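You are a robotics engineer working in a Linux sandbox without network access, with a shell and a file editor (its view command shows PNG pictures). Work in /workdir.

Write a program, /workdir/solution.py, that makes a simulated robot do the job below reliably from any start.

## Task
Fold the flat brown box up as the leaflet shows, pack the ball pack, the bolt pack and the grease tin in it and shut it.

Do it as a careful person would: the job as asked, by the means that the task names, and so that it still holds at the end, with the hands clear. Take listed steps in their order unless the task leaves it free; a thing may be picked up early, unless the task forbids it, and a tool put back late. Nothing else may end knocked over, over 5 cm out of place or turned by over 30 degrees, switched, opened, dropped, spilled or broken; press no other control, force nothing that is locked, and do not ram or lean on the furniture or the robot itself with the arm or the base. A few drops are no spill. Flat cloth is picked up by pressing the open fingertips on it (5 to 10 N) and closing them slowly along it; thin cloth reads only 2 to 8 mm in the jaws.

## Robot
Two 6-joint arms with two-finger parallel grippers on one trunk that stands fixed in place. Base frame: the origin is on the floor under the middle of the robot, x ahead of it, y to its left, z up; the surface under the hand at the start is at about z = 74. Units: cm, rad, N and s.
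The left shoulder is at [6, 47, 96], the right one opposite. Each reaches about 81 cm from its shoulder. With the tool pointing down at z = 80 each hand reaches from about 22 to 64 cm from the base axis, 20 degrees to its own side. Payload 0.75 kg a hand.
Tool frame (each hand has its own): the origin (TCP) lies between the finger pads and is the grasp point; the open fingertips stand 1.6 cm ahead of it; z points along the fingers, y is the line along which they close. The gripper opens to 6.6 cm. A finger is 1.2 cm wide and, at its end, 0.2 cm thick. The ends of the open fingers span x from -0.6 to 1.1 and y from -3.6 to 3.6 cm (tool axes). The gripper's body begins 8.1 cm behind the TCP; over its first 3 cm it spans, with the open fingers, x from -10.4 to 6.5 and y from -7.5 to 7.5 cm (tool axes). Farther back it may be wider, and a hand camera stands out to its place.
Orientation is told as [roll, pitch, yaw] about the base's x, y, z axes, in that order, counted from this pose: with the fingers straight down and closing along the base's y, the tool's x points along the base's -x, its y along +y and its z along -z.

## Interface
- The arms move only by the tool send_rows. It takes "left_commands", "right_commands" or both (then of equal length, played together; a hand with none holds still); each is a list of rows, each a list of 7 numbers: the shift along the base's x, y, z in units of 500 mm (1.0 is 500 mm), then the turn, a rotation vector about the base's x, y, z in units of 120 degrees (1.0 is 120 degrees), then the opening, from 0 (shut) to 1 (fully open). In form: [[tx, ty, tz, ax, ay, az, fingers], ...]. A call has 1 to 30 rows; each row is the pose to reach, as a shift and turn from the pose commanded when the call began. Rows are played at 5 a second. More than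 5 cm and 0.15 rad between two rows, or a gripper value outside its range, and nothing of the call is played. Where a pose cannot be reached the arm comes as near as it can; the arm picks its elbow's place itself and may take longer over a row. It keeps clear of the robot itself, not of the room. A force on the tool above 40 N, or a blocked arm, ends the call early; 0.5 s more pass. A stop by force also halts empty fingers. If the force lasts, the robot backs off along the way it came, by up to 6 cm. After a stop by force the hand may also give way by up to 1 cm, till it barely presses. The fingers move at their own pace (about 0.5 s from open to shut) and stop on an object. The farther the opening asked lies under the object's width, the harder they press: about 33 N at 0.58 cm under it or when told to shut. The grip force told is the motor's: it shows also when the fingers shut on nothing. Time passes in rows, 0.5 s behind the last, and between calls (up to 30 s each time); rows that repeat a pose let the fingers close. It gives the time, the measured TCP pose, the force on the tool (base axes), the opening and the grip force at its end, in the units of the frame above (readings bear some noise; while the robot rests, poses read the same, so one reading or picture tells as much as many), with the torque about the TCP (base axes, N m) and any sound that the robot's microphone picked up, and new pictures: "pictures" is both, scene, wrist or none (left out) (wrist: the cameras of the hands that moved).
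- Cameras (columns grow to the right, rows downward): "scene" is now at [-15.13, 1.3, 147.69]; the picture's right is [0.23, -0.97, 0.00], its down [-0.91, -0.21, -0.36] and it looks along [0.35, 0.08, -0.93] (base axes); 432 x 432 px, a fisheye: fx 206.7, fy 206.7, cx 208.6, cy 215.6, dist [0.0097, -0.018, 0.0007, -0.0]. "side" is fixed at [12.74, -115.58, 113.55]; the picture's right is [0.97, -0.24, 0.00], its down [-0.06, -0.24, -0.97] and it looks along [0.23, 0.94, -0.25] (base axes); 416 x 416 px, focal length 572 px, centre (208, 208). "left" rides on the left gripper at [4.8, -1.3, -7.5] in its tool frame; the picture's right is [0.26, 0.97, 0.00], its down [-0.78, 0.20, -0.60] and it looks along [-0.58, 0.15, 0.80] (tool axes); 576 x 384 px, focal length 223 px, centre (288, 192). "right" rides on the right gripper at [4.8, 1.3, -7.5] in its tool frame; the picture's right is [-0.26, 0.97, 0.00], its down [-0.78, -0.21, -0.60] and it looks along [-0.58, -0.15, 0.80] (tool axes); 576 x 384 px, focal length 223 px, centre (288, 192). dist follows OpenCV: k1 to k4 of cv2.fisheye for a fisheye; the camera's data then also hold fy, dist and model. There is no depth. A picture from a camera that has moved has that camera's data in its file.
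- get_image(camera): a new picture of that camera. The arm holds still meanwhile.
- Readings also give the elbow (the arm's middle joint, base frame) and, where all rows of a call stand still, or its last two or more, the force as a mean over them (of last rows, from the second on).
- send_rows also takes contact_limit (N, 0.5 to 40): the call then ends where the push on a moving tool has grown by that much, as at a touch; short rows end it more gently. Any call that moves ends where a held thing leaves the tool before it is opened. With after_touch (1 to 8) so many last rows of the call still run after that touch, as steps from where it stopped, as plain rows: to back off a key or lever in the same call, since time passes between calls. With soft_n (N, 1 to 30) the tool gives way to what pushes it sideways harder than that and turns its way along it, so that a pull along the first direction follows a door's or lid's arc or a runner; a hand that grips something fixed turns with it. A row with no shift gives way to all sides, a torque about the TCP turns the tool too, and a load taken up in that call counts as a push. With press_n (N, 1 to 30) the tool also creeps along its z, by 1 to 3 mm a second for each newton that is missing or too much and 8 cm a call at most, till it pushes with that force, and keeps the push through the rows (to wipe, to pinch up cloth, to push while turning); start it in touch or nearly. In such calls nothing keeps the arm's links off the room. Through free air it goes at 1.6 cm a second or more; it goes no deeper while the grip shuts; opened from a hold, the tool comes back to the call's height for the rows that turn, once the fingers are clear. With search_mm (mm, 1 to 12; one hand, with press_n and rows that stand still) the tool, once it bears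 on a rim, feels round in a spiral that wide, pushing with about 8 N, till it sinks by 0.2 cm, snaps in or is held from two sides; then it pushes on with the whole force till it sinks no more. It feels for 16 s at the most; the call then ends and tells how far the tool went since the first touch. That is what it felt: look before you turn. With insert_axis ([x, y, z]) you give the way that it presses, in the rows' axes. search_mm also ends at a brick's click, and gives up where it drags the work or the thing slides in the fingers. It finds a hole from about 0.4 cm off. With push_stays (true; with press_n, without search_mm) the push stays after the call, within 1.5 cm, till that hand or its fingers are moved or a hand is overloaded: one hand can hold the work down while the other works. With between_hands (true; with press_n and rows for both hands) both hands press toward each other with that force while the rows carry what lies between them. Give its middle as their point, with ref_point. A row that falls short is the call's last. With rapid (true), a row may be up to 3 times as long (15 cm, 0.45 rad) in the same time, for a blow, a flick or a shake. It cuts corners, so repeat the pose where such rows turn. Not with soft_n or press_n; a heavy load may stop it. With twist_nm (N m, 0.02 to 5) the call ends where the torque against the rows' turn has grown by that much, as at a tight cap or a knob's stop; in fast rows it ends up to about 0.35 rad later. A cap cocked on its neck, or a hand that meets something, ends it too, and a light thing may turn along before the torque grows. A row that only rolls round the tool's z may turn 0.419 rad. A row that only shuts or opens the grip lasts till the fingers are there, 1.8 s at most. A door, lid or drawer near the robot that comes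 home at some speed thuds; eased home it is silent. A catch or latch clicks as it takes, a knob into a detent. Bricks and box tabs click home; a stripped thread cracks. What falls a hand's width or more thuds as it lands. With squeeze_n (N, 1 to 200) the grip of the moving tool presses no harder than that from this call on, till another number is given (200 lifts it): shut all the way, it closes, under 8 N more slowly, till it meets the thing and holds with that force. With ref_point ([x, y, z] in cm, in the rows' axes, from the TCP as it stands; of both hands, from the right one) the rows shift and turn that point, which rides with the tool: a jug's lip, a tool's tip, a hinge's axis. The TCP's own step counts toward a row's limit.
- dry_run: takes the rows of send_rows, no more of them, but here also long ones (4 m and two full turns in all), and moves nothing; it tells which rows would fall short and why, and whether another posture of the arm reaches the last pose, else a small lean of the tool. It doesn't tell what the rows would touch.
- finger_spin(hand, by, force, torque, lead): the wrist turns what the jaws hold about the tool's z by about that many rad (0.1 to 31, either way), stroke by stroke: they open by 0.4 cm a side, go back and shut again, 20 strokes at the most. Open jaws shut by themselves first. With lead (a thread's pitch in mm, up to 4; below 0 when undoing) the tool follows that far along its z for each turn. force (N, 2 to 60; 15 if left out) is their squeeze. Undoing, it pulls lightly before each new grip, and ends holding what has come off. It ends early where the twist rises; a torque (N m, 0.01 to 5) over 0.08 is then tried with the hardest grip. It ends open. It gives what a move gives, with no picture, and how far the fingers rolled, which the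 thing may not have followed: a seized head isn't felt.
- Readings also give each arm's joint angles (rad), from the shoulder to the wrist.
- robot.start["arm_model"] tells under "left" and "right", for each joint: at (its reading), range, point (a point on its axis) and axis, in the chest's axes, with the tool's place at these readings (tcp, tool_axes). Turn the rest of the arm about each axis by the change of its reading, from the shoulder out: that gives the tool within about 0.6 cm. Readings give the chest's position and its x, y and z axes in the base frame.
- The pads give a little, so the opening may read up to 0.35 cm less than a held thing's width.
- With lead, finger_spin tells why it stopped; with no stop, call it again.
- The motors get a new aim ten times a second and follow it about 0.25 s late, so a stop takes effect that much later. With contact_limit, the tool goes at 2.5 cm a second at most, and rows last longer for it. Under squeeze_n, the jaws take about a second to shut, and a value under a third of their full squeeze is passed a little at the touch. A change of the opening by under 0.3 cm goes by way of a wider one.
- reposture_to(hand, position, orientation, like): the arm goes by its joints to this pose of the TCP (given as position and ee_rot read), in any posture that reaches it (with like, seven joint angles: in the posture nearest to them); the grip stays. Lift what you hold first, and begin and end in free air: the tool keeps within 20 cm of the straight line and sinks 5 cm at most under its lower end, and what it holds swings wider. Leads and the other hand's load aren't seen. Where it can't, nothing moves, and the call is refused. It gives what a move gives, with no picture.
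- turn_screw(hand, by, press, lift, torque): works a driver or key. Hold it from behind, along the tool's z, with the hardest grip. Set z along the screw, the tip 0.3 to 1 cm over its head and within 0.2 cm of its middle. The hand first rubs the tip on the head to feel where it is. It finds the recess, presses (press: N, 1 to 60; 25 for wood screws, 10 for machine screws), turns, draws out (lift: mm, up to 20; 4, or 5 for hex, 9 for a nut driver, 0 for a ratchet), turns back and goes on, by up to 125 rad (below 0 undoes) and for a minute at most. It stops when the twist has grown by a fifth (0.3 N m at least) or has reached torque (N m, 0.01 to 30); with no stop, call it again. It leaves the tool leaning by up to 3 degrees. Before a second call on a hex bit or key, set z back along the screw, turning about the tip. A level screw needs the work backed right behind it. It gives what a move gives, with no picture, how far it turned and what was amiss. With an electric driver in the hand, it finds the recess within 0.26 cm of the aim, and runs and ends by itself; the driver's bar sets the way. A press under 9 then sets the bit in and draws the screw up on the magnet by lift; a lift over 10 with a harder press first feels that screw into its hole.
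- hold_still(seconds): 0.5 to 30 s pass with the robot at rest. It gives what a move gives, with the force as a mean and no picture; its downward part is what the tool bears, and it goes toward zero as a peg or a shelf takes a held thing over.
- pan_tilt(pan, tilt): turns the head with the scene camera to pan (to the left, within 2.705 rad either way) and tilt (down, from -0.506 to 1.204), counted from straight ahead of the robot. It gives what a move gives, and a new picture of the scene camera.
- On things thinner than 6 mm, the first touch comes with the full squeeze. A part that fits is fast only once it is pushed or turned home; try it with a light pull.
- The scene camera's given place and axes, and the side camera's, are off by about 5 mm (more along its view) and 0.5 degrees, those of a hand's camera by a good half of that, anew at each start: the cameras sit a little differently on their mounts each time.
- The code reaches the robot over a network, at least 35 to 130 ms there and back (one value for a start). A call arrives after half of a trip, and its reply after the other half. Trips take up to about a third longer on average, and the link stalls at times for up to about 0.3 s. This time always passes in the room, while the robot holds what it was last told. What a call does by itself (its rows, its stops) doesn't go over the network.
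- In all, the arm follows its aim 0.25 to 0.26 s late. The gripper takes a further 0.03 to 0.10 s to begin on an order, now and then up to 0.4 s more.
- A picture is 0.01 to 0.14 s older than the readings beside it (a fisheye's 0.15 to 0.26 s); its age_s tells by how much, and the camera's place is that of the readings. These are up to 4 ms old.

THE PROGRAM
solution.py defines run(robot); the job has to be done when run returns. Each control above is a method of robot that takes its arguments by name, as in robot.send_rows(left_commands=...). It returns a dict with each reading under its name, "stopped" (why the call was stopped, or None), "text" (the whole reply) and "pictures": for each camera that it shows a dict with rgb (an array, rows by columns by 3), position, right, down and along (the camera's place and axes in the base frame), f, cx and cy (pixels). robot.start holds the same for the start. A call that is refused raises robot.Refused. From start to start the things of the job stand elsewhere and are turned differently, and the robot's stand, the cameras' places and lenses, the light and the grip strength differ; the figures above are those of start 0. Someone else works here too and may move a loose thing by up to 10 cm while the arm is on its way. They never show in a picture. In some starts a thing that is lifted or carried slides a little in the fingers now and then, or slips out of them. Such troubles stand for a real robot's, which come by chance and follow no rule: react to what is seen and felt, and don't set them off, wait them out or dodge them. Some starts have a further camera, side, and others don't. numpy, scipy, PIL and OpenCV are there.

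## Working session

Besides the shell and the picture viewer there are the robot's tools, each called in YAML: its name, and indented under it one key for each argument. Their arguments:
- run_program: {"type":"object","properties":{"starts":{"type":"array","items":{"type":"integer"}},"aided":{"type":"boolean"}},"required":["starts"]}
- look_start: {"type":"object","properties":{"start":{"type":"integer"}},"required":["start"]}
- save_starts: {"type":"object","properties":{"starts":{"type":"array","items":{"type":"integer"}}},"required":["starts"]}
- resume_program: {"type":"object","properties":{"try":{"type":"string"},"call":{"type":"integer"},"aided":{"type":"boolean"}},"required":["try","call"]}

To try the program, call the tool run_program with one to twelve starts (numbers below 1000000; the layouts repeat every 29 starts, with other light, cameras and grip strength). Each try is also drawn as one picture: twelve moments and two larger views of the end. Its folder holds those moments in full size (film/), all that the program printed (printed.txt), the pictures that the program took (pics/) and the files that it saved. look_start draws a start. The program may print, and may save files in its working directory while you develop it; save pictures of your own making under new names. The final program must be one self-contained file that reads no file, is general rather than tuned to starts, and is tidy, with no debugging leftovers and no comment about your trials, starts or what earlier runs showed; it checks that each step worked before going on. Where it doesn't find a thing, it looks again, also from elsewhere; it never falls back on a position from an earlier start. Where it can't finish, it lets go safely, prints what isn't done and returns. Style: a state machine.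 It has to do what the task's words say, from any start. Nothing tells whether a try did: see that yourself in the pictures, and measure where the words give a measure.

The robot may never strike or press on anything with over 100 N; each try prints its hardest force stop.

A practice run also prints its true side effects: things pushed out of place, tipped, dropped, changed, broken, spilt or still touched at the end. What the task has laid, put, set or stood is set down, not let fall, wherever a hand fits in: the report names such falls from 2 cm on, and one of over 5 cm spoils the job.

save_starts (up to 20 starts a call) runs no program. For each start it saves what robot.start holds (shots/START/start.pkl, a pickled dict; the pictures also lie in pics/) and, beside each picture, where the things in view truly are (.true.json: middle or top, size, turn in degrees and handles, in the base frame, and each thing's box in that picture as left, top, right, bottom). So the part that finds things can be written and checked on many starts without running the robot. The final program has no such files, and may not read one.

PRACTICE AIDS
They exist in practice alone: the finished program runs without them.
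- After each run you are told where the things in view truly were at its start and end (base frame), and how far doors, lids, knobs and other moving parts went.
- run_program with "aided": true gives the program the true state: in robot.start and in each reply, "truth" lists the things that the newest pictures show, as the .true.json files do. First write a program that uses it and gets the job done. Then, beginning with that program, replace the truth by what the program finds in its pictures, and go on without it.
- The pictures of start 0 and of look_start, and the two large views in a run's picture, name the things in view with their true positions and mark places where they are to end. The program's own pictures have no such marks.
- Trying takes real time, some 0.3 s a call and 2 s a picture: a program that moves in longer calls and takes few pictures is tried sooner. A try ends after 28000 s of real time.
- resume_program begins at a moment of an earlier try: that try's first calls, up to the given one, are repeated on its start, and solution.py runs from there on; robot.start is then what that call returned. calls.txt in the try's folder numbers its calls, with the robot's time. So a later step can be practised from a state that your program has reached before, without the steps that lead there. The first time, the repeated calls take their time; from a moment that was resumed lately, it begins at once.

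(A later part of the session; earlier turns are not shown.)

```bash
cd /workdir; sed -n 330,700p src/f_job.py; cat src/g_run.py
```

```text
        while sum(degrees < 2.5 for degrees in short) < 7 and len(short) < 16:
            short.append(peak - hinge.angle())
            force = np.clip(force + np.clip(0.45 * short[-1], -3, 4), 0, 22)
            rig.move({hand: [hinge.arc(peak, radius, 0, force, -CARD)]}, rest=4)
        easing = [hinge.arc(degrees, radius, drop=-CARD) for degrees in angles[-2::-1]]
        rig.move({hand: easing + leave}, step=1.5, rest=1, free=True)

    def gauge(self, hand, folded):
        """Measures in a hand's picture how far some creases have come on their way to these angles."""
        view = self.rig.view(hand)
        best, *others = [{crease: part * degrees for crease, degrees in folded.items()} for part in (0.1, 0.4, 0.7, 1)]
        for stand in others:
            if self.box.favours(stand, best, view) > 0.5:
                best = stand
        for crease, degrees in best.items():
            self.box.expect(crease, degrees, 7)
        self.box.loosen(0.3, 1)
        self.box.update(view)

    def confirm(self, hand, crease, degrees, others=()):
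        """Checks in a hand's picture that a crease stays at about that angle."""
        self.gauge(hand, {crease: degrees, **dict(others)})
        require(self.box.angle(crease) > degrees - 10, f"the {crease} isn't up")

    def raise_side(self, s):
        """Folds a side wall so far over that it springs back to square; s is 1 for the far, -1 for the near one."""
        side, x = END_NAMES[s] + " side", self.work_place(s, SIDE_X + WALL)
        wing_room = self.table.leaflet - 1.2 - (x + LID_X + TUCK)
        self.slide(ON_FRONT_WALL, x, -5.5, 3 * min(wing_room, 0))
        hinge = Hinge(self.rig, "right", (s * SIDE_X, -5.5), s * X, WALL, hand_axes(-90, -16 - 4 * s, 7 * s))
        self.rig.move({"right": [self.rig.at((4 * s, -14, 9), hinge.rotation), hinge.at(WALL + 0.8, 8)]})
        self.pin({"left": (-2.5 * s, 0.2, 33)}, HOLD)
        self.lift_edge(side, hinge)
        self.press_over(hinge, 152, [hinge.at(2, 4), hinge.at(4, 9)])
        self.confirm("right", side, 89, {f"{END_NAMES[s]} {end} ear": -20 for end in ("front", "back")})
        self.rig.rise("left", 8)

    def fold_ear(self, hand, s):
        """Pinches an ear from above and turns it well past square about its crease."""
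        rig, end = self.rig, self.arms[hand].side
        side, ear = END_NAMES[s] + " side", END_NAMES[s] + (" front ear" if end > 0 else " back ear")

        def on_ear(wall, fold, width, height=3.4):
            tilt, swing = turn(Y, s * (90 - wall)), turn(Z, s * end * fold)
            return rig.at(vec(s * SIDE_X, end * SIDE_Y, CARD / 2) + tilt @ swing @ vec(0, end * 3.6, height),
                          tilt @ swing @ hand_axes(-90 * s * end), width)

        if self.box.angle(ear) > 75:
            return
        rig.move({hand: [on_ear(self.box.angle(side), -8, 5.5, height) for height in (9, 6.5)]}, rest=1, free=True)
        rig.look(hand)
        wall, fold = self.box.angle(side), max(self.box.angle(ear), -8)
        rig.move({hand: [on_ear(wall, fold, 5.5)]}, step=1.2, rest=1, free=True)
        rig.grip(hand, 0)
        require(self.arms[hand].width > 0.1, f"the {ear} wasn't caught")
        rig.move({hand: [on_ear(wall + part * (87 - wall), fold + part * (145 - fold), 0)
                         for part in np.linspace(0.1, 1, 10)]}, rest=1)
        self.box.expect(ear, 40, 20)
        rig.wait(7)
        require(self.arms[hand].width > 0.1, f"the {ear} slipped")
        rig.move({hand: [on_ear(87 + part * (wall - 87), 145 - 60 * part, 0) for part in np.linspace(0.2, 1, 5)]})
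        rig.grip(hand, 2.5)
        rig.move({hand: [on_ear(wall, 85, 2.5, 9)]}, rest=1, free=True)
        self.box.expect(ear, 84, 5)

    def fold_back_ears(self):
        self.pin({"left": (0, 16, 25)}, 12)
        for s in (-1, 1):
            self.fold_ear("right", s)
        self.rig.rise("left", 8)
        self.rig.move({"right": [self.rig.at((0, -20, 10), hand_axes(-90, -10))]})

    def fold_front_ears(self):
        self.slide(ON_FRONT_WALL, min(37.5, self.table.leaflet - 14.2), self.table.aside - INNER_END - 7)
        self.pin({"right": (0, -16, -10)}, 12)
        for s in (1, -1):
            self.fold_ear("left", s)
        self.rig.look("left")
        self.rig.rise("right", 9)

    def raise_front(self):
        """Pries up the inner wall, which opens a way under the front wall, and stands that against the ears."""
        rig = self.rig
        inner = Hinge(rig, "left", (0, 13.8), Y, INNER_END - 13.8, hand_axes(0, 10))
        front = Hinge(rig, "left", (0, END_Y), Y, WALL, hand_axes(0, 25))
        rig.move({"left": [rig.at((0, 14, 10), inner.rotation), inner.at(inner.width + 0.8, 8)]})
        self.pin({"right": (0, -3.3, -15)}, HOLD)
        self.lift_edge("wall top", inner)
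        under = [front.at(7, 2), front.at(5.3, 0.6, 2), front.arc(14, 4.5, 1, 3, 0.3)]
        rig.move({"left": under + [front.arc(degrees, 4.3, 0, 4) for degrees in (30, 45, 60, 75, 86)]}, step=1, rest=1)
        rig.wait(8)
        rig.move({"left": [front.arc(65, 4.3), front.at(5.5, 3.5), front.at(5.5, 11)]}, step=1.5, rest=1, free=True)
        self.confirm("left", "front wall", 50, {"wall top": 6, "inner wall": 15})

    def roll_over(self):
        """One finger turns the inner wall over the ears while the other backs the front wall.

        It presses close to the creases at first, or the inner one would take the bend that the outer one needs.
        """
        rig, box = self.rig, self.box

        def upper(front, over, along=1.25):
            inner = min(over / 2, 42)
            folds = {"front wall": front, "wall top": over - inner, "inner wall": inner}
            return box.point("inner wall", vec(0, INNER_Y + along, -CARD / 2), folds)

        def leaning(front, over, width, back=0, above=0):
            rotation = hand_axes(0, 52)
            return rig.at(upper(front, over) + vec(0, back, above) + width / 2 * rotation[:, 1], rotation, width)

        def spanning(over, height, force, along=1.25):
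            high, (cos, sin) = upper(89, over, along), polar(1, over)
            low = box.point("front wall", vec(0, END_Y + height, -CARD / 2), {"front wall": 89})
            lean = np.degrees(np.arctan2(high[2] - low[2], low[1] - high[1]))
            push = -force * vec(0, max(cos, 0) + 0.1, sin)
            return rig.at((high + low) / 2, hand_axes(0, lean), np.linalg.norm(high - low), push)

        if not self.arms["right"].goal.push.any():
            self.pin({"right": (0, -3.3, -15)}, HOLD)
        bent, width = (24, 3) if box.angle("wall top") + box.angle("inner wall") < 45 else (49, 4)
        rig.move({"left": [leaning(51, bent, width, 4, 5), leaning(51, bent, width, 2)]}, step=2, rest=1, free=True)
        raising = [leaning(front, bent + more, width) for front, more in ((62, 2), (76, 6), (88, 12))]
        rig.move({"left": raising + [spanning(bent + 36, 4.3, 9), spanning(85, 4.2, 11)]}, step=0.8, rest=1)
        for crease in ROLLED:
            box.expect(crease, 58, 10)
        rig.move({"left": [spanning(110, 3.9, 12), spanning(130, 3.6, 13)]}, step=0.3, rest=8)
        away = [rig.at(tip, hand_axes(-90, -15)) for tip in ((0, -3.3, 7.5), (0, -14, 10))]
        rig.move({"right": [self.bearing("right", 0), *away]}, free=True)
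        rig.move({"left": [spanning(130, 3.3, 6, 1.8), spanning(135, 2.5, 3, 3.15)]}, step=0.6, rest=1)

    def lock_tabs(self):
        """Pinches the inner wall upright, wipes it down till its tabs enter their slots, and presses them home."""
        rig, arm = self.rig, self.arms["left"]

        def astride(inner, outer, height=1.15, width=None, down=0):
            width = outer - inner if width is None else width
            return rig.at((0, (inner + outer) / 2, height), hand_axes(0), width, -down * Z)

        def on_top(height, down=0):
            return rig.at((0, 7.75, height), hand_axes(-90), 0, -down * Z)

        rig.move({"left": [astride(5.3, 8.45, 2.3), astride(5.5, 8.4, 1.6), astride(5.6, 8.4)]}, step=0.8, rest=1)
        for _ in range(6):
            closing = [astride(8.35 - part * arm.width, 8.35) for part in (0.75, 0.55)]
            rig.move({"left": closing + [astride(7.3, 8.3, width=0)]}, rest=3)
            if not DOUBLE_WALL < arm.width < 2.8:
                break
            rig.move({"left": [astride(7.5 - arm.width, 8.45)]}, rest=3, free=True)
        if arm.width <= DOUBLE_WALL:
            forces = 0, 0, 0, 4, 8, 12, 16, 16, 16, 16, 8, 0
            rig.move({"left": [astride(7.3, 8.3, 0.95 - down / 40, 0, down) for down in forces]}, squeeze_n=7)
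        for crease in ROLLED:
            self.box.expect(crease, 89.5, 5)
        self.pin({"right": (0, -16, -10)}, 12)
        rig.grip("left", OPEN, squeeze_n=200)
        rig.rise("left", 9)
        if not rig.clicks:
            self.confirm("left", "front wall", 89.5, dict.fromkeys(ROLLED, 89.5))
        rig.move({"left": [on_top(8.5), on_top(6.5)]}, rest=1, free=True)
        rig.move({"left": [on_top(5.6, down) for down in (0, 5, 10, 15, 20, 20, 20, 10, 0)]}, step=0.5)
        rig.rise(*HANDS, 7)
        require(rig.clicks, "the tabs didn't click home")
        for crease in (*ROLLED, "far side", "near side", "far front ear", "near front ear"):
            self.box.expect(crease, 89.5, 1)
        rig.look("left", "scene", moved=True)

    def fold_wing(self, s):
        """Creases a wing while the lid still lies on the table; s is 1 for the far one and -1 for the near one."""
        wing = END_NAMES[s] + " wing"
        self.slide(ON_FLOOR, self.work_place(s, LID_X + TUCK), 11)
        hinge = Hinge(self.rig, "right", (s * LID_X, -25), s * X, TUCK, hand_axes(-90, -16 - 4 * s, 7 * s))
        pressing = hinge.with_hand(hand_axes(-90, -36, 7 * s))
        self.rig.move({"right": [self.rig.at((4 * s, -33, 9), hinge.rotation), hinge.at(TUCK + 0.8, 8)]})
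        self.pin({"left": (-1.3 * s, -18.6, 28)}, HOLD)
        self.lift_edge(wing, hinge)
        self.press_over(pressing, 115, [pressing.at(4, 3), hinge.at(6, 9)])
        self.confirm("right", wing, 68)
        self.rig.rise("left", 8)

    def fold_flap(self):
        """Creases the flap while the lid still lies on the table, where it can be pinned."""
        self.slide(ON_FLOOR, self.work_place(-1, LID_X + TUCK), 11)
        hinge = Hinge(self.rig, "right", (3.5, FLAP_Y), -Y, TUCK, hand_axes(0, -17))
        pressing = hinge.with_hand(hand_axes(0, -35), 3)
        self.rig.move({"right": [hinge.at(TUCK + 5, 9)]})
        self.pin({"left": (-0.8, -20, 36)}, HOLD)
        self.lift_edge("flap", hinge)
        self.press_over(pressing, 142, [pressing.at(2, 3), hinge.at(8, 9)])
        self.confirm("right", "flap", 85)
        self.rig.rise("left", 10)

    def raise_lid(self):
        """Lifts the lid by its flap till a finger fits under it, then pushes the back wall up against its ears."""
        rig, box = self.rig, self.box
        self.slide(ON_FLOOR, 37.5, 5)
        hinge = Hinge(rig, "right", (0, -END_Y), -Y, -FLAP_Y - END_Y + CARD / 2, hand_axes(0, -35))

        def on_flap(back, width, above=0, pull=0):
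            lid = box.angle("lid") * (1 - pull / 7)
            point = box.point("flap", vec(0, FLAP_Y - 2.2, 0), {"back wall": back, "lid": lid})
            rotation = hand_axes(0, box.angle("flap") - 90 + 0.8 * back + lid)
            return rig.at(point + above * Z, rotation, width, vec(0, *polar(pull, 180 - back)))

        def under_lid(degrees):
            reach, height = np.subtract(polar(hinge.width, degrees), polar(2, max(degrees, 55)))
            return hinge.at(reach, height, 1.5 * polar(1, degrees)[1])

        holding = [rig.at((0, 2, CARD + height), hand_axes(0, 12), 0, -down * Z)
                   for height, down in ((9, 0), (1.5, 0), (0, 0), (0, 14))]
        over_flap = [on_flap(box.angle("back wall"), 4, above) for above in (9, 4)]
        rig.move({"left": holding[:2], "right": over_flap}, rest=1, free=True)
        rig.look("right")
        start = box.angle("back wall")
        rig.move({"left": holding[2:], "right": [on_flap(start, 4)]}, step=1, rest=1)
        rig.grip("right", 0)
        require(self.arms["right"].width > 0.1, "the flap wasn't caught")
        lifting = [on_flap(back, 0, 0, min(2 * k, 7)) for k, back in enumerate(np.linspace(start, 34, 10))]
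        rig.move({"right": lifting}, step=1, rest=15)
        box.expect("lid", box.angle("lid") / 2, 3)
        easing = [on_flap(back, 0, 0, pull) for back, pull in ((29, 5), (24, 3), (20, 1), (16, 0), (12, 0))]
        rig.move({"right": easing}, step=1)
        rig.grip("right", 4)
        behind = [on_flap(12, 4, 5), hinge.at(hinge.width + 3, 12), hinge.at(hinge.width + 1.5, 0.8)]
        rig.move({"right": behind}, rest=1, free=True)
        rig.move({"right": [under_lid(degrees) for degrees in range(7, 50, 6)]}, step=1.5, rest=1)
        rig.move({"right": [under_lid(degrees) for degrees in range(54, 97, 6)]}, step=1.5, rest=1)
        rig.wait(6)
        leaving = [under_lid(degrees) for degrees in range(90, 49, -10)] + [hinge.at(17, 15), hinge.at(22, 18)]
        rig.move({"right": leaving}, step=2, rest=1, free=True)
        self.confirm("right", "back wall", 39, {"lid": 2})
        rig.rise("left", 10)

    # -------------------------------------------------------- shutting

    def on_lid(self, back, lid, along, lean, across=0, away=0, down=0):
        """The right hand's open fingertips on the outside of the lid, so far along it."""
        point = self.box.point("lid", vec(across, LID_Y - along, -CARD - away), {"back wall": back, "lid": lid})
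        return self.rig.at(point, hand_axes(-90, lean), OPEN, -down * Z)

    def bracing(self, gap=0.0, height=2.5):
        """The left hand's open fingertips before the front wall."""
        return self.rig.at((0, END_Y + 0.6 + gap, height), hand_axes(-90, 35))

    def see_lid(self, back, lid, **others):
        """Measures the back wall's and the lid's angles, given what is expected of each and its spread."""
        for crease, (degrees, spread) in {"back wall": back, "lid": lid, **others}.items():
            self.box.expect(crease, degrees, spread)
        self.rig.look(*HANDS, moved=True)
        return self.box.angle("back wall"), self.box.angle("lid")

    def place_box(self):
        """Takes the open box by its front wall to where it is shut."""
        rig = self.rig

        def astride(height, width):
            return rig.at((0, 7.8, height), hand_axes(0, 3, -lean), width)

        for lean in (0, 12, 24, 36):
            if self.arms["left"].overreach(astride(3.3, 4).tip, astride(3.3, 4).rotation) < 0.5:
                break
        rig.move({"left": [astride(12, 4), astride(7.5, 4)]}, rest=1, free=True)
        rig.look("left")
        rig.move({"left": [astride(3.3, 4)]}, step=1.2, rest=1)
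        rig.grip("left", 0)
        require(self.arms["left"].width > 0.5, "the front wall wasn't caught")
        self.box.x[Tracker.PLACE] = SHUT_PLACE
        rig.move({"left": [astride(3.3, 0)]}, step=1.5, rest=1)
        rig.grip("left", 4)
        rig.move({"left": [astride(8.5, 4)]}, step=2)

    def tip_lid(self):
        """Pushes the lid forward till it leans over the box, while the left hand keeps the box from sliding."""
        rig, box = self.rig, self.box
        if box.angle("back wall") < 70:
            self.place_box()
        rig.move({"left": [self.bracing(3, 9), self.bracing(2)]}, rest=1, free=True)
        back, lid = self.see_lid((box.angle("back wall"), 4), (box.angle("lid"), 4))
        stages = (40, 2, 13.3), (55, 7, 13.3), (70, 11, 13), (80, 13, 12), (88, 16, 11), (90, 31, 10)
        stages = [stage for stage in stages if stage[0] + stage[1] > back + lid] or [(back, lid, 10)]
        behind = [self.on_lid(back, lid, stages[0][2] + beyond, lean, 7.5, away)
                  for beyond, lean, away in ((9.5, -50, 1), (6, -58, 4), (0, -58, 3))]
        rig.move({"left": [self.bracing()], "right": behind}, rest=1, free=True)
        rig.move({"right": [self.on_lid(*stage, -58, 7.5) for stage in stages]}, step=1.5, rest=10, free=True)
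        box.expect("back wall", 90, 2)
        box.expect("lid", stages[-1][1] - 2, 3)

    def tuck_wings(self):
        """Both hands pinch the wings in and take the lid down by them till they are inside the side walls."""
        rig, box = self.rig, self.box

        def on_wing(s, lid, fold, depth):
            wing = END_NAMES[s] + " wing"
            return box.point(wing, vec(s * (LID_X + depth), LID_Y - 10, -CARD / 2), {"lid": lid, wing: fold})

        def spanning(lid, fold, push=0):
            drop = polar(3.1, fold)[1] + 0.35 + min(push, 4) / 7
            tilt = turn(vec(0, *polar(1, 90 - lid)), np.degrees(np.arcsin(drop / OPEN)))
            return rig.at(on_wing(1, lid, fold, 3.1) - OPEN / 2 * tilt @ X, tilt @ hand_axes(-90, -60), OPEN, -push * X)

        def poking(lid, fold, push=0, away=0):
            tip = on_wing(-1, lid, fold, 3.4) + vec(-0.43 - 0.6 * away, 0, away)
            return rig.at(tip, hand_axes(0, 10, -34), 0, push * X)

        def pinch(*stages):
            """Returns how much farther apart the hands end than they should."""
            rig.move({"right": [spanning(*stage) for stage in stages],
                      "left": [poking(*stage) for stage in stages]}, step=0.5, rest=1)
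            return sum(-arm.side * (arm.true_tip()[0] - arm.goal.tip) @ box.axes[:, 0] for arm in self.arms.values())

        around = [self.bracing(3, 9), rig.at((-12, 14, 16), hand_axes(-45, 8, -3), 0)]
        rig.move({"left": around + [poking(box.angle("lid"), 40, 0, away) for away in (4, 1.5)]}, rest=1, free=True)
        start = self.see_lid((90, 2), (box.angle("lid"), 4))[1]
        lid = min(start, 30)
        gap = pinch((start, 40), (start, 56), (start, 70, 2), (lid, 85, 3), (lid, 108, 4))
        require(gap < 0.45, "the wings don't fold in")
        gap = pinch(*[(lid, 108, 4) for lid in (34, 40, 50, 60)])
        rig.move({"right": [spanning(59, 85), self.on_lid(90, 56, 9.5, -52, 7.5, 0.5)],
                  "left": [poking(59, 85), poking(56, 60, 0, 2)]}, step=1, rest=1, free=True)
        self.see_lid((89, 2), (54, 5), **dict.fromkeys(WINGS, (88, 2)))
        views = [rig.view("right")]
        rig.move({"left": [poking(56, 60, 0, 6)] + around[::-1] + [self.bracing(2), self.bracing()]}, rest=1, free=True)
        views += [rig.view("left"), rig.view("scene")]
        hidden = all(box.favours({wing: 88}, {wing: 45}, *views) > 0.35 for wing in WINGS)
        require(gap < 1.1 and hidden, "the wings aren't inside the side walls")

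    def tuck_flap(self):
        """Takes the lid down to the front wall, and on while the left hand holds its flap in."""
        rig, box = self.rig, self.box

        def on_flap(lid, fold, depth, push=0, away=0):
            point = box.point("flap", vec(0, FLAP_Y - depth, -CARD / 2), {"back wall": 90, "lid": lid, "flap": fold})
            return rig.at(point + vec(0, 0.35 + away, 0.3 * away), hand_axes(-90, 50), OPEN, -push * Y)

        start = box.angle("lid")
        require(start > 42, "the lid has sprung back", back_to="tip the lid over")
        over_lid = [self.on_lid(90, start, 10, -45, 5, 1), self.on_lid(90, start, 11.5, -38, 0, 1)]
        rig.move({"right": over_lid}, step=2, rest=1, free=True)
        stages = (start, 0), (max(start, 60), 2), (67, 3)
        rig.move({"right": [self.on_lid(90, lid, 11.5, -35, down=down) for lid, down in stages]}, step=0.8, rest=1)
        before_flap = [self.bracing(2.5, 4), on_flap(66, 80, 3, 0, 2.5), on_flap(66, 80, 3, 0, 1)]
        rig.move({"left": before_flap}, step=2.5, rest=1, free=True)
        lid = self.see_lid((90, 1), (66, 3))[1]
        rig.move({"left": [on_flap(lid, 85, 3), on_flap(lid, 106, 3, 2)]}, step=0.5, rest=1)
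        stages = (73, 2.8), (80, 1.9)
        rig.move({"left": [on_flap(lid, 106, depth, 2) for lid, depth in stages],
                  "right": [self.on_lid(90, lid, 11.5, -35, down=4) for lid, _ in stages]}, step=0.5, rest=2)
        require(rig.tip("right")[2] < WALL + 3.2, "the flap doesn't go inside the front wall")
        box.expect("lid", 82, 3)
        leaving = [on_flap(80, 90, 1.5, 0, 3), self.bracing(2.5), self.bracing(0.1)]
        rig.move({"left": leaving}, step=1.5, rest=1, free=True)

    def press_shut(self):
        """Presses the lid home, holds it for its creases to settle, and lifts the hands off."""
        rig, stages = self.rig, ((85, 4), (90, 5), (91, 6))
        rig.move({"right": [self.on_lid(90, lid, 11.5, -30, down=down) for lid, down in stages]}, step=0.6, rest=1)
        rig.wait(10)
        rig.move({"right": [self.on_lid(90, 90, 11.5, -30, away=away) for away in (0, 1.5, 9)],
                  "left": [self.bracing(0.1), self.bracing(2), self.bracing(4, 11)]}, rest=1, free=True)
        self.see_lid((89, 3), (89, 4), flap=(88, 2))

    def check_shut(self):
        self.park()
        self.rig.wait(5)
        scene = self.rig.view("scene")
        self.box.loosen(0.3, 1)
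        self.box.update(scene)
        require(self.box.favours({"lid": 91}, {"lid": 74}, scene) > 0.55, "the lid doesn't stay shut")
# ---------------------------------------------------------------- the state machine

TRIES = 4


def states_of(job):
    """The states in their order, each with its action and the state to go back to when it fails."""
    actions = {
        "find the box": job.survey,
        "clear the way": job.make_room,
        "fold up the far side": partial(job.raise_side, 1),
        "fold up the near side": partial(job.raise_side, -1),
        "fold in the back ears": job.fold_back_ears,
        "clear the way again": job.make_room,
        "fold in the front ears": job.fold_front_ears,
        "fold up the front wall": job.raise_front,
        "roll the front wall over the ears": job.roll_over,
        "lock its tabs": job.lock_tabs,
        "fold the far wing": partial(job.fold_wing, 1),
        "fold the near wing": partial(job.fold_wing, -1),
        "fold the flap": job.fold_flap,
        "raise the lid": job.raise_lid,
        **{f"pack the {item.name}": partial(job.pack, item) for item in job.items},
        "tip the lid over": job.tip_lid,
        "tuck in the wings": job.tuck_wings,
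        "tuck in the flap": job.tuck_flap,
        "press the lid shut": job.press_shut,
        "take the hands away and see that it stays shut": job.check_shut,
    }
    back_to = {"lock its tabs": "roll the front wall over the ears", "tuck in the wings": "tip the lid over",
               **dict.fromkeys(list(actions)[-2:], "tuck in the flap")}
    return {state: (action, back_to.get(state, state)) for state, action in actions.items()}


def run(robot):
    job = Job(robot)
    states, failures = states_of(job), Counter()
    order = [*states, "done"]
    state, lost = order[0], False
    while state != "done":
        action, fallback = states[state]
        try:
            if lost and state != order[0]:
                job.find_again()
            action()
            state, lost = order[order.index(state) + 1], False
        except (Trouble, robot.Refused) as trouble:
            print(f"Trouble in '{state}': {trouble}")
            failures[state] += 1
            with suppress(robot.Refused):
                job.let_go()
            if failures[state] == TRIES:
                print("Not done:", ", ".join(order[order.index(state):-1]))
                return
            state, lost = getattr(trouble, "back_to", None) or fallback, True
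    print("The box is folded, packed and shut.")
```

```bash
cd /workdir; cat src/a_geom.py src/b_arm.py src/d_rig.py
```

```text
"""Folds a flat mailer box, packs three things in it and shuts it.

A model of the hinged blank is fitted to the cameras' pictures, which also shows the arms' own errors. All motions are
given in the frame of that model. The job runs as a state machine (see the end of the file): a state that finds
something amiss lets go, looks for the box again and is repeated.
"""

import re
from collections import Counter
from contextlib import suppress
from functools import partial
from itertools import product

import cv2
import numpy as np
from scipy.linalg import block_diag
from scipy.ndimage import map_coordinates
from scipy.spatial.transform import Rotation

TABLE = 74.0
HANDS = ("left", "right")
X, Y, Z = np.eye(3)


# ---------------------------------------------------------------- geometry (cm)

def vec(*values):
    return np.array(values, float)


def unit(v):
    return v / np.maximum(np.linalg.norm(v, axis=-1, keepdims=True), 1e-9)


def spin(axis, angle):
    """Rotation matrix about a unit axis, in radians."""
    x, y, z = axis
    k = np.array([[0, -z, y], [z, 0, -x], [-y, x, 0]], float)
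    return np.eye(3) + np.sin(angle) * k + (1 - np.cos(angle)) * k @ k


def turn(axis, degrees):
    return spin(axis, np.radians(degrees))


def rotvec(rotation):
    return Rotation.from_matrix(rotation).as_rotvec()


def matrix(vector):
    return Rotation.from_rotvec(vector).as_matrix()


def polar(radius, degrees):
    return radius * np.cos(np.radians(degrees)), radius * np.sin(np.radians(degrees))


# ---------------------------------------------------------------- the blank
# Box frame: origin on the table under the middle of the box floor, y toward the
# front wall, x toward the far side wall. Outlines run anticlockwise on the flat blank.

CARD = 0.28
SIDE_X, SIDE_Y, END_Y, WALL = 8.65, 7.8, 8.15, 5.3
LID_X, LID_Y, FLAP_Y, INNER_Y, INNER_END = 8.17, -13.45, -28.75, 14.15, 19.2


def mirror_x(outline):
    return [(-x, y) for x, y in reversed(outline)]


def mirror_y(outline):
    return [(x, -y) for x, y in reversed(outline)]


def symmetric(half):
    return half + mirror_x(half)


SIDE = [(SIDE_X, -SIDE_Y), (13.95, -SIDE_Y), (13.95, SIDE_Y), (SIDE_X, SIDE_Y)]
EAR = [(8.95, SIDE_Y), (13.75, SIDE_Y), (13.75, 11.9), (12.75, 13.75), (8.95, 13.75)]
WING = [(LID_X, -27.8), (12.45, -26.3), (12.45, -19.2), (11.6, -16.9), (10.35, -15.2), (9.2, -14.25), (LID_X, -14.0)]
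PANELS = {  # name: parent, a point on the crease, the crease's axis, outline
    "floor": (None, (0, 0), X, symmetric([(SIDE_X, -END_Y), (SIDE_X, END_Y)])),
    "far side": ("floor", (SIDE_X, 0), -Y, SIDE),
    "near side": ("floor", (-SIDE_X, 0), Y, mirror_x(SIDE)),
    "far front ear": ("far side", (0, SIDE_Y), X, EAR),
    "near front ear": ("near side", (0, SIDE_Y), X, mirror_x(EAR)),
    "far back ear": ("far side", (0, -SIDE_Y), -X, mirror_y(EAR)),
    "near back ear": ("near side", (0, -SIDE_Y), -X, mirror_x(mirror_y(EAR))),
    "front wall": ("floor", (0, END_Y), X, symmetric([(SIDE_X, END_Y), (SIDE_X, 13.45)])),
    "wall top": ("front wall", (0, 13.45), X, symmetric([(8.3, 13.45), (8.3, INNER_Y)])),
    "inner wall": ("wall top", (0, INNER_Y), X, symmetric([(8.22, INNER_Y), (8.22, INNER_END)])),
    "back wall": ("floor", (0, -END_Y), -X, symmetric([(SIDE_X, LID_Y), (SIDE_X, -END_Y)])),
    "lid": ("back wall", (0, LID_Y), -X, symmetric([(LID_X, FLAP_Y), (LID_X, LID_Y)])),
    "far wing": ("lid", (LID_X, 0), -Y, WING),
    "near wing": ("lid", (-LID_X, 0), Y, mirror_x(WING)),
    "flap": ("lid", (0, FLAP_Y), -X, symmetric([(6.5, -33.05), (7.6, FLAP_Y)])),
}
NAMES = list(PANELS)
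CREASES = NAMES[1:]
END_NAMES = {1: "far", -1: "near"}
OUTLINES = [np.array([(x, y, 0) for x, y in PANELS[name][3]], float) for name in NAMES]


def carries(crease, panel):
    """Whether the panel moves when that crease is folded."""
    return panel is not None and (panel == crease or carries(crease, PANELS[panel][0]))


def edge_samples(spacing=0.5):
    """Points along all panel edges: the point, its outward normal and its panel's number."""
    found = []
    for number, outline in enumerate(OUTLINES):
        for a, b in zip(outline, np.roll(outline, -1, 0)):
            count = int(np.linalg.norm(b - a) / spacing)
            found += [(a + (b - a) * (k + 0.5) / count, np.cross(unit(b - a), Z), number) for k in range(count)]
    return [np.array(column) for column in zip(*found)]


def face_samples(spacing=0.6):
    """Points spread over all panels: the point and its panel's number."""
    found = []
    for number, outline in enumerate(OUTLINES):
        xs, ys = (np.arange(values.min(), values.max(), spacing) for values in outline.T[:2])
        found += [(vec(x, y, 0), number) for x, y in product(xs, ys)
                  if cv2.pointPolygonTest(outline[:, :2].astype(np.float32), (float(x), float(y)), True) > 0.4]
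    return [np.array(column) for column in zip(*found)]


EDGE_POINTS, EDGE_NORMALS, EDGE_PANELS = edge_samples()
FACE_POINTS, FACE_PANELS = face_samples()
CARRIES = np.array([[carries(crease, panel) for crease in CREASES] for panel in NAMES])


def panel_poses(place, angles):
    """Rotations and shifts that take the flat panels to the base frame."""
    rotations, shifts = [spin(Z, place[2])], [vec(place[0], place[1], TABLE + CARD / 2)]
    for name, angle in zip(CREASES, angles):
        parent, point, axis, _ = PANELS[name]
        k, fold, point = NAMES.index(parent), spin(axis, angle), vec(*point, 0)
        rotations.append(rotations[k] @ fold)
        shifts.append(shifts[k] + rotations[k] @ (point - fold @ point))
    return np.array(rotations), np.array(shifts)


def first_card(poses, eye, targets):
    """How far each ray from the eye goes till it meets card; 1 is the way to its target."""
    nearest = np.full(len(targets), np.inf)
    for rotation, shift, outline in zip(*poses, OUTLINES):
        start, rays = (eye - shift) @ rotation, (targets - eye) @ rotation
        way = -start[2] / np.where(np.abs(rays[:, 2]) < 1e-9, 1e-9, rays[:, 2])
        offset = (start + way[:, None] * rays)[:, None] - outline
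        sides = np.roll(outline, -1, 0) - outline
        inside = (sides[:, 0] * offset[..., 1] >= sides[:, 1] * offset[..., 0]).all(1)
        nearest = np.where(inside & (way > 0), np.minimum(nearest, way), nearest)
    return nearest


# ---------------------------------------------------------------- the arms

UPPER_ARM, FOREARM, HAND = vec(6, 0, 30), vec(0, 0, 30), vec(0, 0, 20)
TOOL_DOWN = np.diag([-1.0, 1.0, -1.0])
TIP = vec(0.38, 0, 1.55)  # between the fingertips, tool frame
OPEN, EASY_REACH = 6.6, 57.5
FRICTION_LAG = vec(0.0053, 0.0115, 0.007, 0.002, 0.0013, 0.004)  # rad; the shoulder's goes with its load
SAG = vec(0, 0.0054, 0.001, 0, 0.004, 0)  # rad per N m of the hand's weight
STIFFNESS = vec(80, 250, 200, 25, 120, 25)  # N m per rad


class Goal:
    """Where a hand's fingertips are to be, how wide, and the force they are to exert."""

    def __init__(self, tip, rotation, width, push=(0, 0, 0)):
        self.tip, self.rotation, self.width, self.push = vec(*tip), rotation, width, vec(*push)

    def toward(self, other, part):
        rotation = matrix(part * rotvec(other.rotation @ self.rotation.T)) @ self.rotation
        return Goal(self.tip + part * (other.tip - self.tip), rotation,
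                    self.width + part * (other.width - self.width), self.push + part * (other.push - self.push))


class Arm:
    """Turns goals into rows, making up for the joints' offsets, friction, sag and softness."""

    def __init__(self, name, reading):
        self.name = name
        self.side = 1 if name == "left" else -1
        self.shoulder = vec(6, 47 * self.side, 96)
        self.offsets, self.stretch = np.zeros(6), np.zeros(3)
        self.lag, self.load = FRICTION_LAG, np.ones(6)
        self.doubt = np.diag(np.square(np.r_[np.zeros(6), 0.2 * FRICTION_LAG]))
        self.read(reading)
        self.goal = Goal(*self.true_tip(), min(self.width, OPEN))
        self.restart()

    def forward(self, q):
        """TCP, tool axes, Jacobian and joint places."""
        roll = -self.side * Z
        point, rotation, axes, points = self.shoulder, np.eye(3), [], []
        for axis, angle, link in zip((roll, Y, Y, roll, Y, roll), q, (0 * Z, UPPER_ARM, FOREARM, 0 * Z, 0 * Z, HAND)):
            axes.append(rotation @ axis)
            points.append(point)
            rotation = rotation @ spin(axis, angle)
            point = point + rotation @ link
        axes, points = np.array(axes), np.array(points)
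        return point, rotation, np.vstack([np.cross(axes, point - points).T, axes.T]), points

    def inverse(self, point, rotation, q):
        scale = vec(1, 1, 1, 20, 20, 20)
        for _ in range(25):
            at, axes, jacobian, _ = self.forward(q)
            error = scale * np.r_[point - at, rotvec(rotation @ axes.T)]
            if np.linalg.norm(error) < 0.003:
                break
            jacobian = scale[:, None] * jacobian
            step = np.linalg.solve(jacobian.T @ jacobian + 0.5 * np.eye(6), jacobian.T @ error)
            q = q + step * min(1, 0.3 / max(np.abs(step).max(), 1e-9))
            q[2] = max(q[2], 0.3)
        return q

    def read(self, reading):
        self.position = vec(*reading[self.name + "_position"])
        self.axes = Rotation.from_euler("xyz", reading[self.name + "_ee_rot"]).as_matrix() @ TOOL_DOWN
        self.width = reading[self.name + "_grip_width"]
        self.force = vec(*reading[self.name + "_ft_force"])
        self.q = self.inverse(self.position, self.axes, np.delete(reading[self.name + "_joint angles"], 2))

    def restart(self):
        """Takes the command to be what holds the arm where it stands."""
        self.command = Goal(*self.forward(self.q - self.give(self.q, 0 * Z)[0])[:2], self.goal.width)
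        self.goal = Goal(*self.true_tip(), self.goal.width)
        self.wanted = self.learnt_at = self.q
        self.lead, self.bias = np.zeros(6), np.zeros(6)
        self.doubt[:6, :6] += np.diag(np.square([0.6] * 3 + [0.02] * 3))

    def true_tip(self, q=None):
        point, rotation = self.forward((self.q if q is None else q) + self.offsets)[:2]
        return point + rotation @ (self.stretch + TIP), rotation

    def overreach(self, tip, rotation):
        """How much farther the wrist would be from the shoulder than it goes with ease."""
        distance = np.linalg.norm(tip - rotation @ (TIP + HAND) - self.shoulder, axis=-1)
        return np.maximum(distance - EASY_REACH, 0)

    def within_reach(self, goal):
        """The goal, drawn toward the shoulder as far as need be."""
        inward = unit((self.shoulder - goal.tip) * (1, 1, 0))
        return Goal(goal.tip + 1.2 * self.overreach(goal.tip, goal.rotation) * inward, goal.rotation, goal.width)

    def present(self):
        """The last goal, as it stands with what is now known of the arm."""
        return Goal(*self.true_tip(self.wanted), self.goal.width, self.goal.push)

    def give(self, q, push):
        """How far the joints sink under the hand's weight, and yield to a push of the fingertips."""
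        _, rotation, jacobian, _ = self.forward(q)

        def torque(lever, force):
            return jacobian.T @ np.r_[force, np.cross(rotation @ lever, force)] / 100

        return SAG * torque(-12 * Z, -9 * Z), -torque(TIP, push) / STIFFNESS

    def aim(self, goal):
        """The command that takes the arm on to this goal."""
        true = self.inverse(goal.tip - goal.rotation @ (self.stretch + TIP), goal.rotation, self.wanted + self.offsets)
        q = true - self.offsets
        self.lead = np.clip(self.lead + 6 * (q - self.wanted) / FRICTION_LAG, -1, 1)
        self.wanted, self.goal = q, goal
        point, rotation, jacobian, _ = self.forward(q)
        sag, strain = self.give(q, goal.push)
        self.load[1] = max(abs(sag[1] + 0.6 * strain[1]) / 0.022, 0.25)
        bias = np.r_[self.bias[:3], rotation @ self.bias[3:]]
        twist = jacobian @ (self.lead * self.load * self.lag - sag - strain) - bias
        return Goal(point + twist[:3], matrix(twist[3:]) @ rotation, goal.width)

    def rows(self, commands):
        """The commands as rows for the robot, counted from the last one sent."""
        origin, self.command = self.command, commands[-1]
        return [np.r_[(command.tip - origin.tip) / 50, rotvec(command.rotation @ origin.rotation.T) / np.radians(120),
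                      np.clip(command.width / OPEN, 0, 1)].tolist() for command in commands]

    def learn(self):
        """Learns the command's bias and the joints' lag from where the arm came to rest in free air."""
        point, rotation, jacobian, _ = self.forward(self.wanted)
        error = np.r_[self.position - point, rotvec(self.axes @ rotation.T)]
        drift = 0.6 + 2 * np.linalg.norm(self.q - self.learnt_at)
        self.doubt[:6, :6] += np.diag(np.square(drift * vec(0.08, 0.08, 0.08, 0.003, 0.003, 0.003)))
        stuck = jacobian * self.lag * np.where(np.abs(self.lead) < 1, 0.7, 0.15)
        effect = np.c_[block_diag(np.eye(3), rotation), -jacobian * self.lead * self.load]
        noise = stuck @ stuck.T + np.diag(np.square([0.03] * 3 + [0.002] * 3))
        spread = effect @ self.doubt @ effect.T + noise
        gain = self.doubt @ effect.T @ np.linalg.inv(spread) / max(error @ np.linalg.solve(spread, error) / 12, 1)
        self.bias, self.lag = self.bias + gain[:6] @ error, np.clip(self.lag + gain[6:] @ error, 0, 2 * FRICTION_LAG)
        self.doubt = self.doubt - gain @ effect @ self.doubt
        self.wanted = self.learnt_at = self.q

    def spheres(self):
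        """Balls that cover the arm, as rows of x, y, z and radius."""
        point, rotation, _, joints = self.forward(self.q + self.offsets)
        shoulder, elbow, wrist, gripper = *joints[[1, 2, 4]], point - 10 * rotation[:, 2]
        chain = [(shoulder, elbow, 5.0), (elbow, wrist, 4.5), (wrist, gripper, 4.5)]
        balls = [(*(a + (b - a) * t), radius) for a, b, radius in chain for t in np.linspace(0, 1, 8)]
        parts = [(0, y, -8.5, 3.2) for y in (-6, -3, 0, 3, 6)]
        parts += [(-8.5, 0, -12, 3.8), (-5, 0, -13, 2.5), (5, 0, -8, 2.5)]
        parts += [(0.2, s * (self.width / 2 + out), z, radius) for s in (-1, 1)
                  for out, z, radius in ((0.2, 0.8, 1.1), (0.6, -0.8, 1.7), (1.1, -2.6, 2.4), (1.5, -4.8, 3.2))]
        return np.array(balls + [(*(point + rotation @ (self.stretch + part[:3])), part[3]) for part in parts])


# ---------------------------------------------------------------- moving and looking

class Trouble(Exception):
    """A step did not go as planned. It may name an earlier state to go back to."""

    def __init__(self, what, back_to=None):
        super().__init__(what)
        self.back_to = back_to


def require(condition, otherwise, back_to=None):
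    if not condition:
        raise Trouble(otherwise, back_to)


def hand_axes(yaw, toward_y=0, toward_x=0):
    """A hand pointing down, turned by yaw, with its body then leaning toward +y and +x (degrees)."""
    return turn(Y, toward_x) @ turn(X, -toward_y) @ turn(Z, yaw) @ TOOL_DOWN


def item_axes(yaw, lean):
    """A hand pointing down and turned by yaw, leaning about the line of its jaws toward its camera."""
    return turn(Z, yaw) @ hand_axes(0, 0, -lean)


def divide(moments, step, swing, settle=False):
    """Fills in between the moments, each a goal for every hand, so that none goes farther than a step or a swing."""
    filled = []
    for before, after in zip(moments, moments[1:]):
        way = max(np.linalg.norm(b.tip - a.tip) for a, b in zip(before, after))
        angle = max(np.linalg.norm(rotvec(b.rotation @ a.rotation.T)) for a, b in zip(before, after))
        count = int(np.ceil(max(way / step, angle / swing, 1e-3)))
        filled += [[a.toward(b, (n + 1) / count) for a, b in zip(before, after)] for n in range(count)]
        if settle and count > 2:
            filled.append(after)
    return filled


class Rig:
    """Both arms, the cameras and what is known of the box."""

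    def __init__(self, robot):
        self.robot = robot
        self.arms = {hand: Arm(hand, robot.start) for hand in HANDS}
        self.box = Tracker(self.arms)
        self.clicks = 0

    def at(self, tip, rotation, width=OPEN, push=(0, 0, 0)):
        """A goal given in the box's frame."""
        axes = self.box.axes
        return Goal(self.box.origin + axes @ tip, axes @ rotation, width, axes @ push)

    def tip(self, hand):
        """Where a hand's fingertips are, in the box's frame."""
        return (self.arms[hand].true_tip()[0] - self.box.origin) @ self.box.axes

    def take(self, reply):
        for arm in self.arms.values():
            arm.read(reply)
        self.clicks += reply["text"].count("click")
        return reply

    def move(self, paths, step=3.5, rest=0, free=False, laden=False, **options):
        """Plays each hand's list of goals, together. Free moves end in the air, where the arm's lag can be learnt.

        Card that springs off the fingers stops a call as a dropped thing does; the move then goes on, unless laden.
        """
        arms = [self.arms[hand] for hand in paths]
        count = max(map(len, paths.values()))
        corners = [[path[min(k, len(path) - 1)] for path in paths.values()] for k in range(count)]
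        goals = divide([[arm.present() for arm in arms]] + corners, step, 0.125, free)
        aims = [[arm.aim(goal) for arm, goal in zip(arms, moment)] for moment in goals + goals[-1:] * rest]
        commands = divide([[arm.command for arm in arms]] + aims, 4.9, 0.147)
        for first in range(0, len(commands), 30):
            tracks = zip(*commands[first:first + 30])
            rows = {arm.name + "_commands": arm.rows(track) for arm, track in zip(arms, tracks)}
            reply = self.take(self.robot.send_rows(**rows, **options, pictures="none"))
            if stop := "a hand fell short" if "short by" in reply["text"] else reply["stopped"]:
                pushing = {hand: [arm.present()] for hand, arm in self.arms.items() if arm.goal.push.any()}
                for arm in self.arms.values():
                    arm.restart()
                require("left the tool" in stop and not laden, stop)
                played = min(first + int(re.search(r"row (\d+)", stop)[1]), len(goals))
                onward = dict(zip(paths, zip(*goals[played - 1:])))
                return self.move(pushing | onward, step, rest, free and not pushing, **options)
        if free:
            for hand in paths:
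                self.arms[hand].learn()

    def grip(self, hand, width, **options):
        goal = self.arms[hand].present()
        self.move({hand: [Goal(goal.tip, goal.rotation, width, goal.push)]}, rest=2, **options)

    def rise(self, *hands_and_height):
        """The hands stop pushing and go straight up."""
        *hands, height = hands_and_height
        starts = {hand: self.arms[hand].present() for hand in hands}
        self.move({hand: [Goal(start.tip + up * Z, start.rotation, start.width) for up in (0, 0.7, height)]
                   for hand, start in starts.items()}, rest=1, free=True)

    def wait(self, seconds):
        self.take(self.robot.hold_still(seconds=seconds))

    def view(self, camera):
        return View(camera, self.robot.get_image(camera=camera)["pictures"][camera], self.arms)

    def look(self, *cameras, moved=False):
        """Updates what is known of the box, searching nearby if it may have moved or doesn't fit the pictures."""
        box, views = self.box, [self.view(camera) for camera in cameras]
        if moved:
            box.locate(views)
        box.loosen(0.3, 1)
        fits = [box.update(view) for view in views]
        if max(fits) < 1 and min(fits) < 0:
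            views.insert(0, self.view("scene"))
            box.locate(views)
            require(max([box.update(view) for view in views]) > 0, "the box isn't where it was")
```

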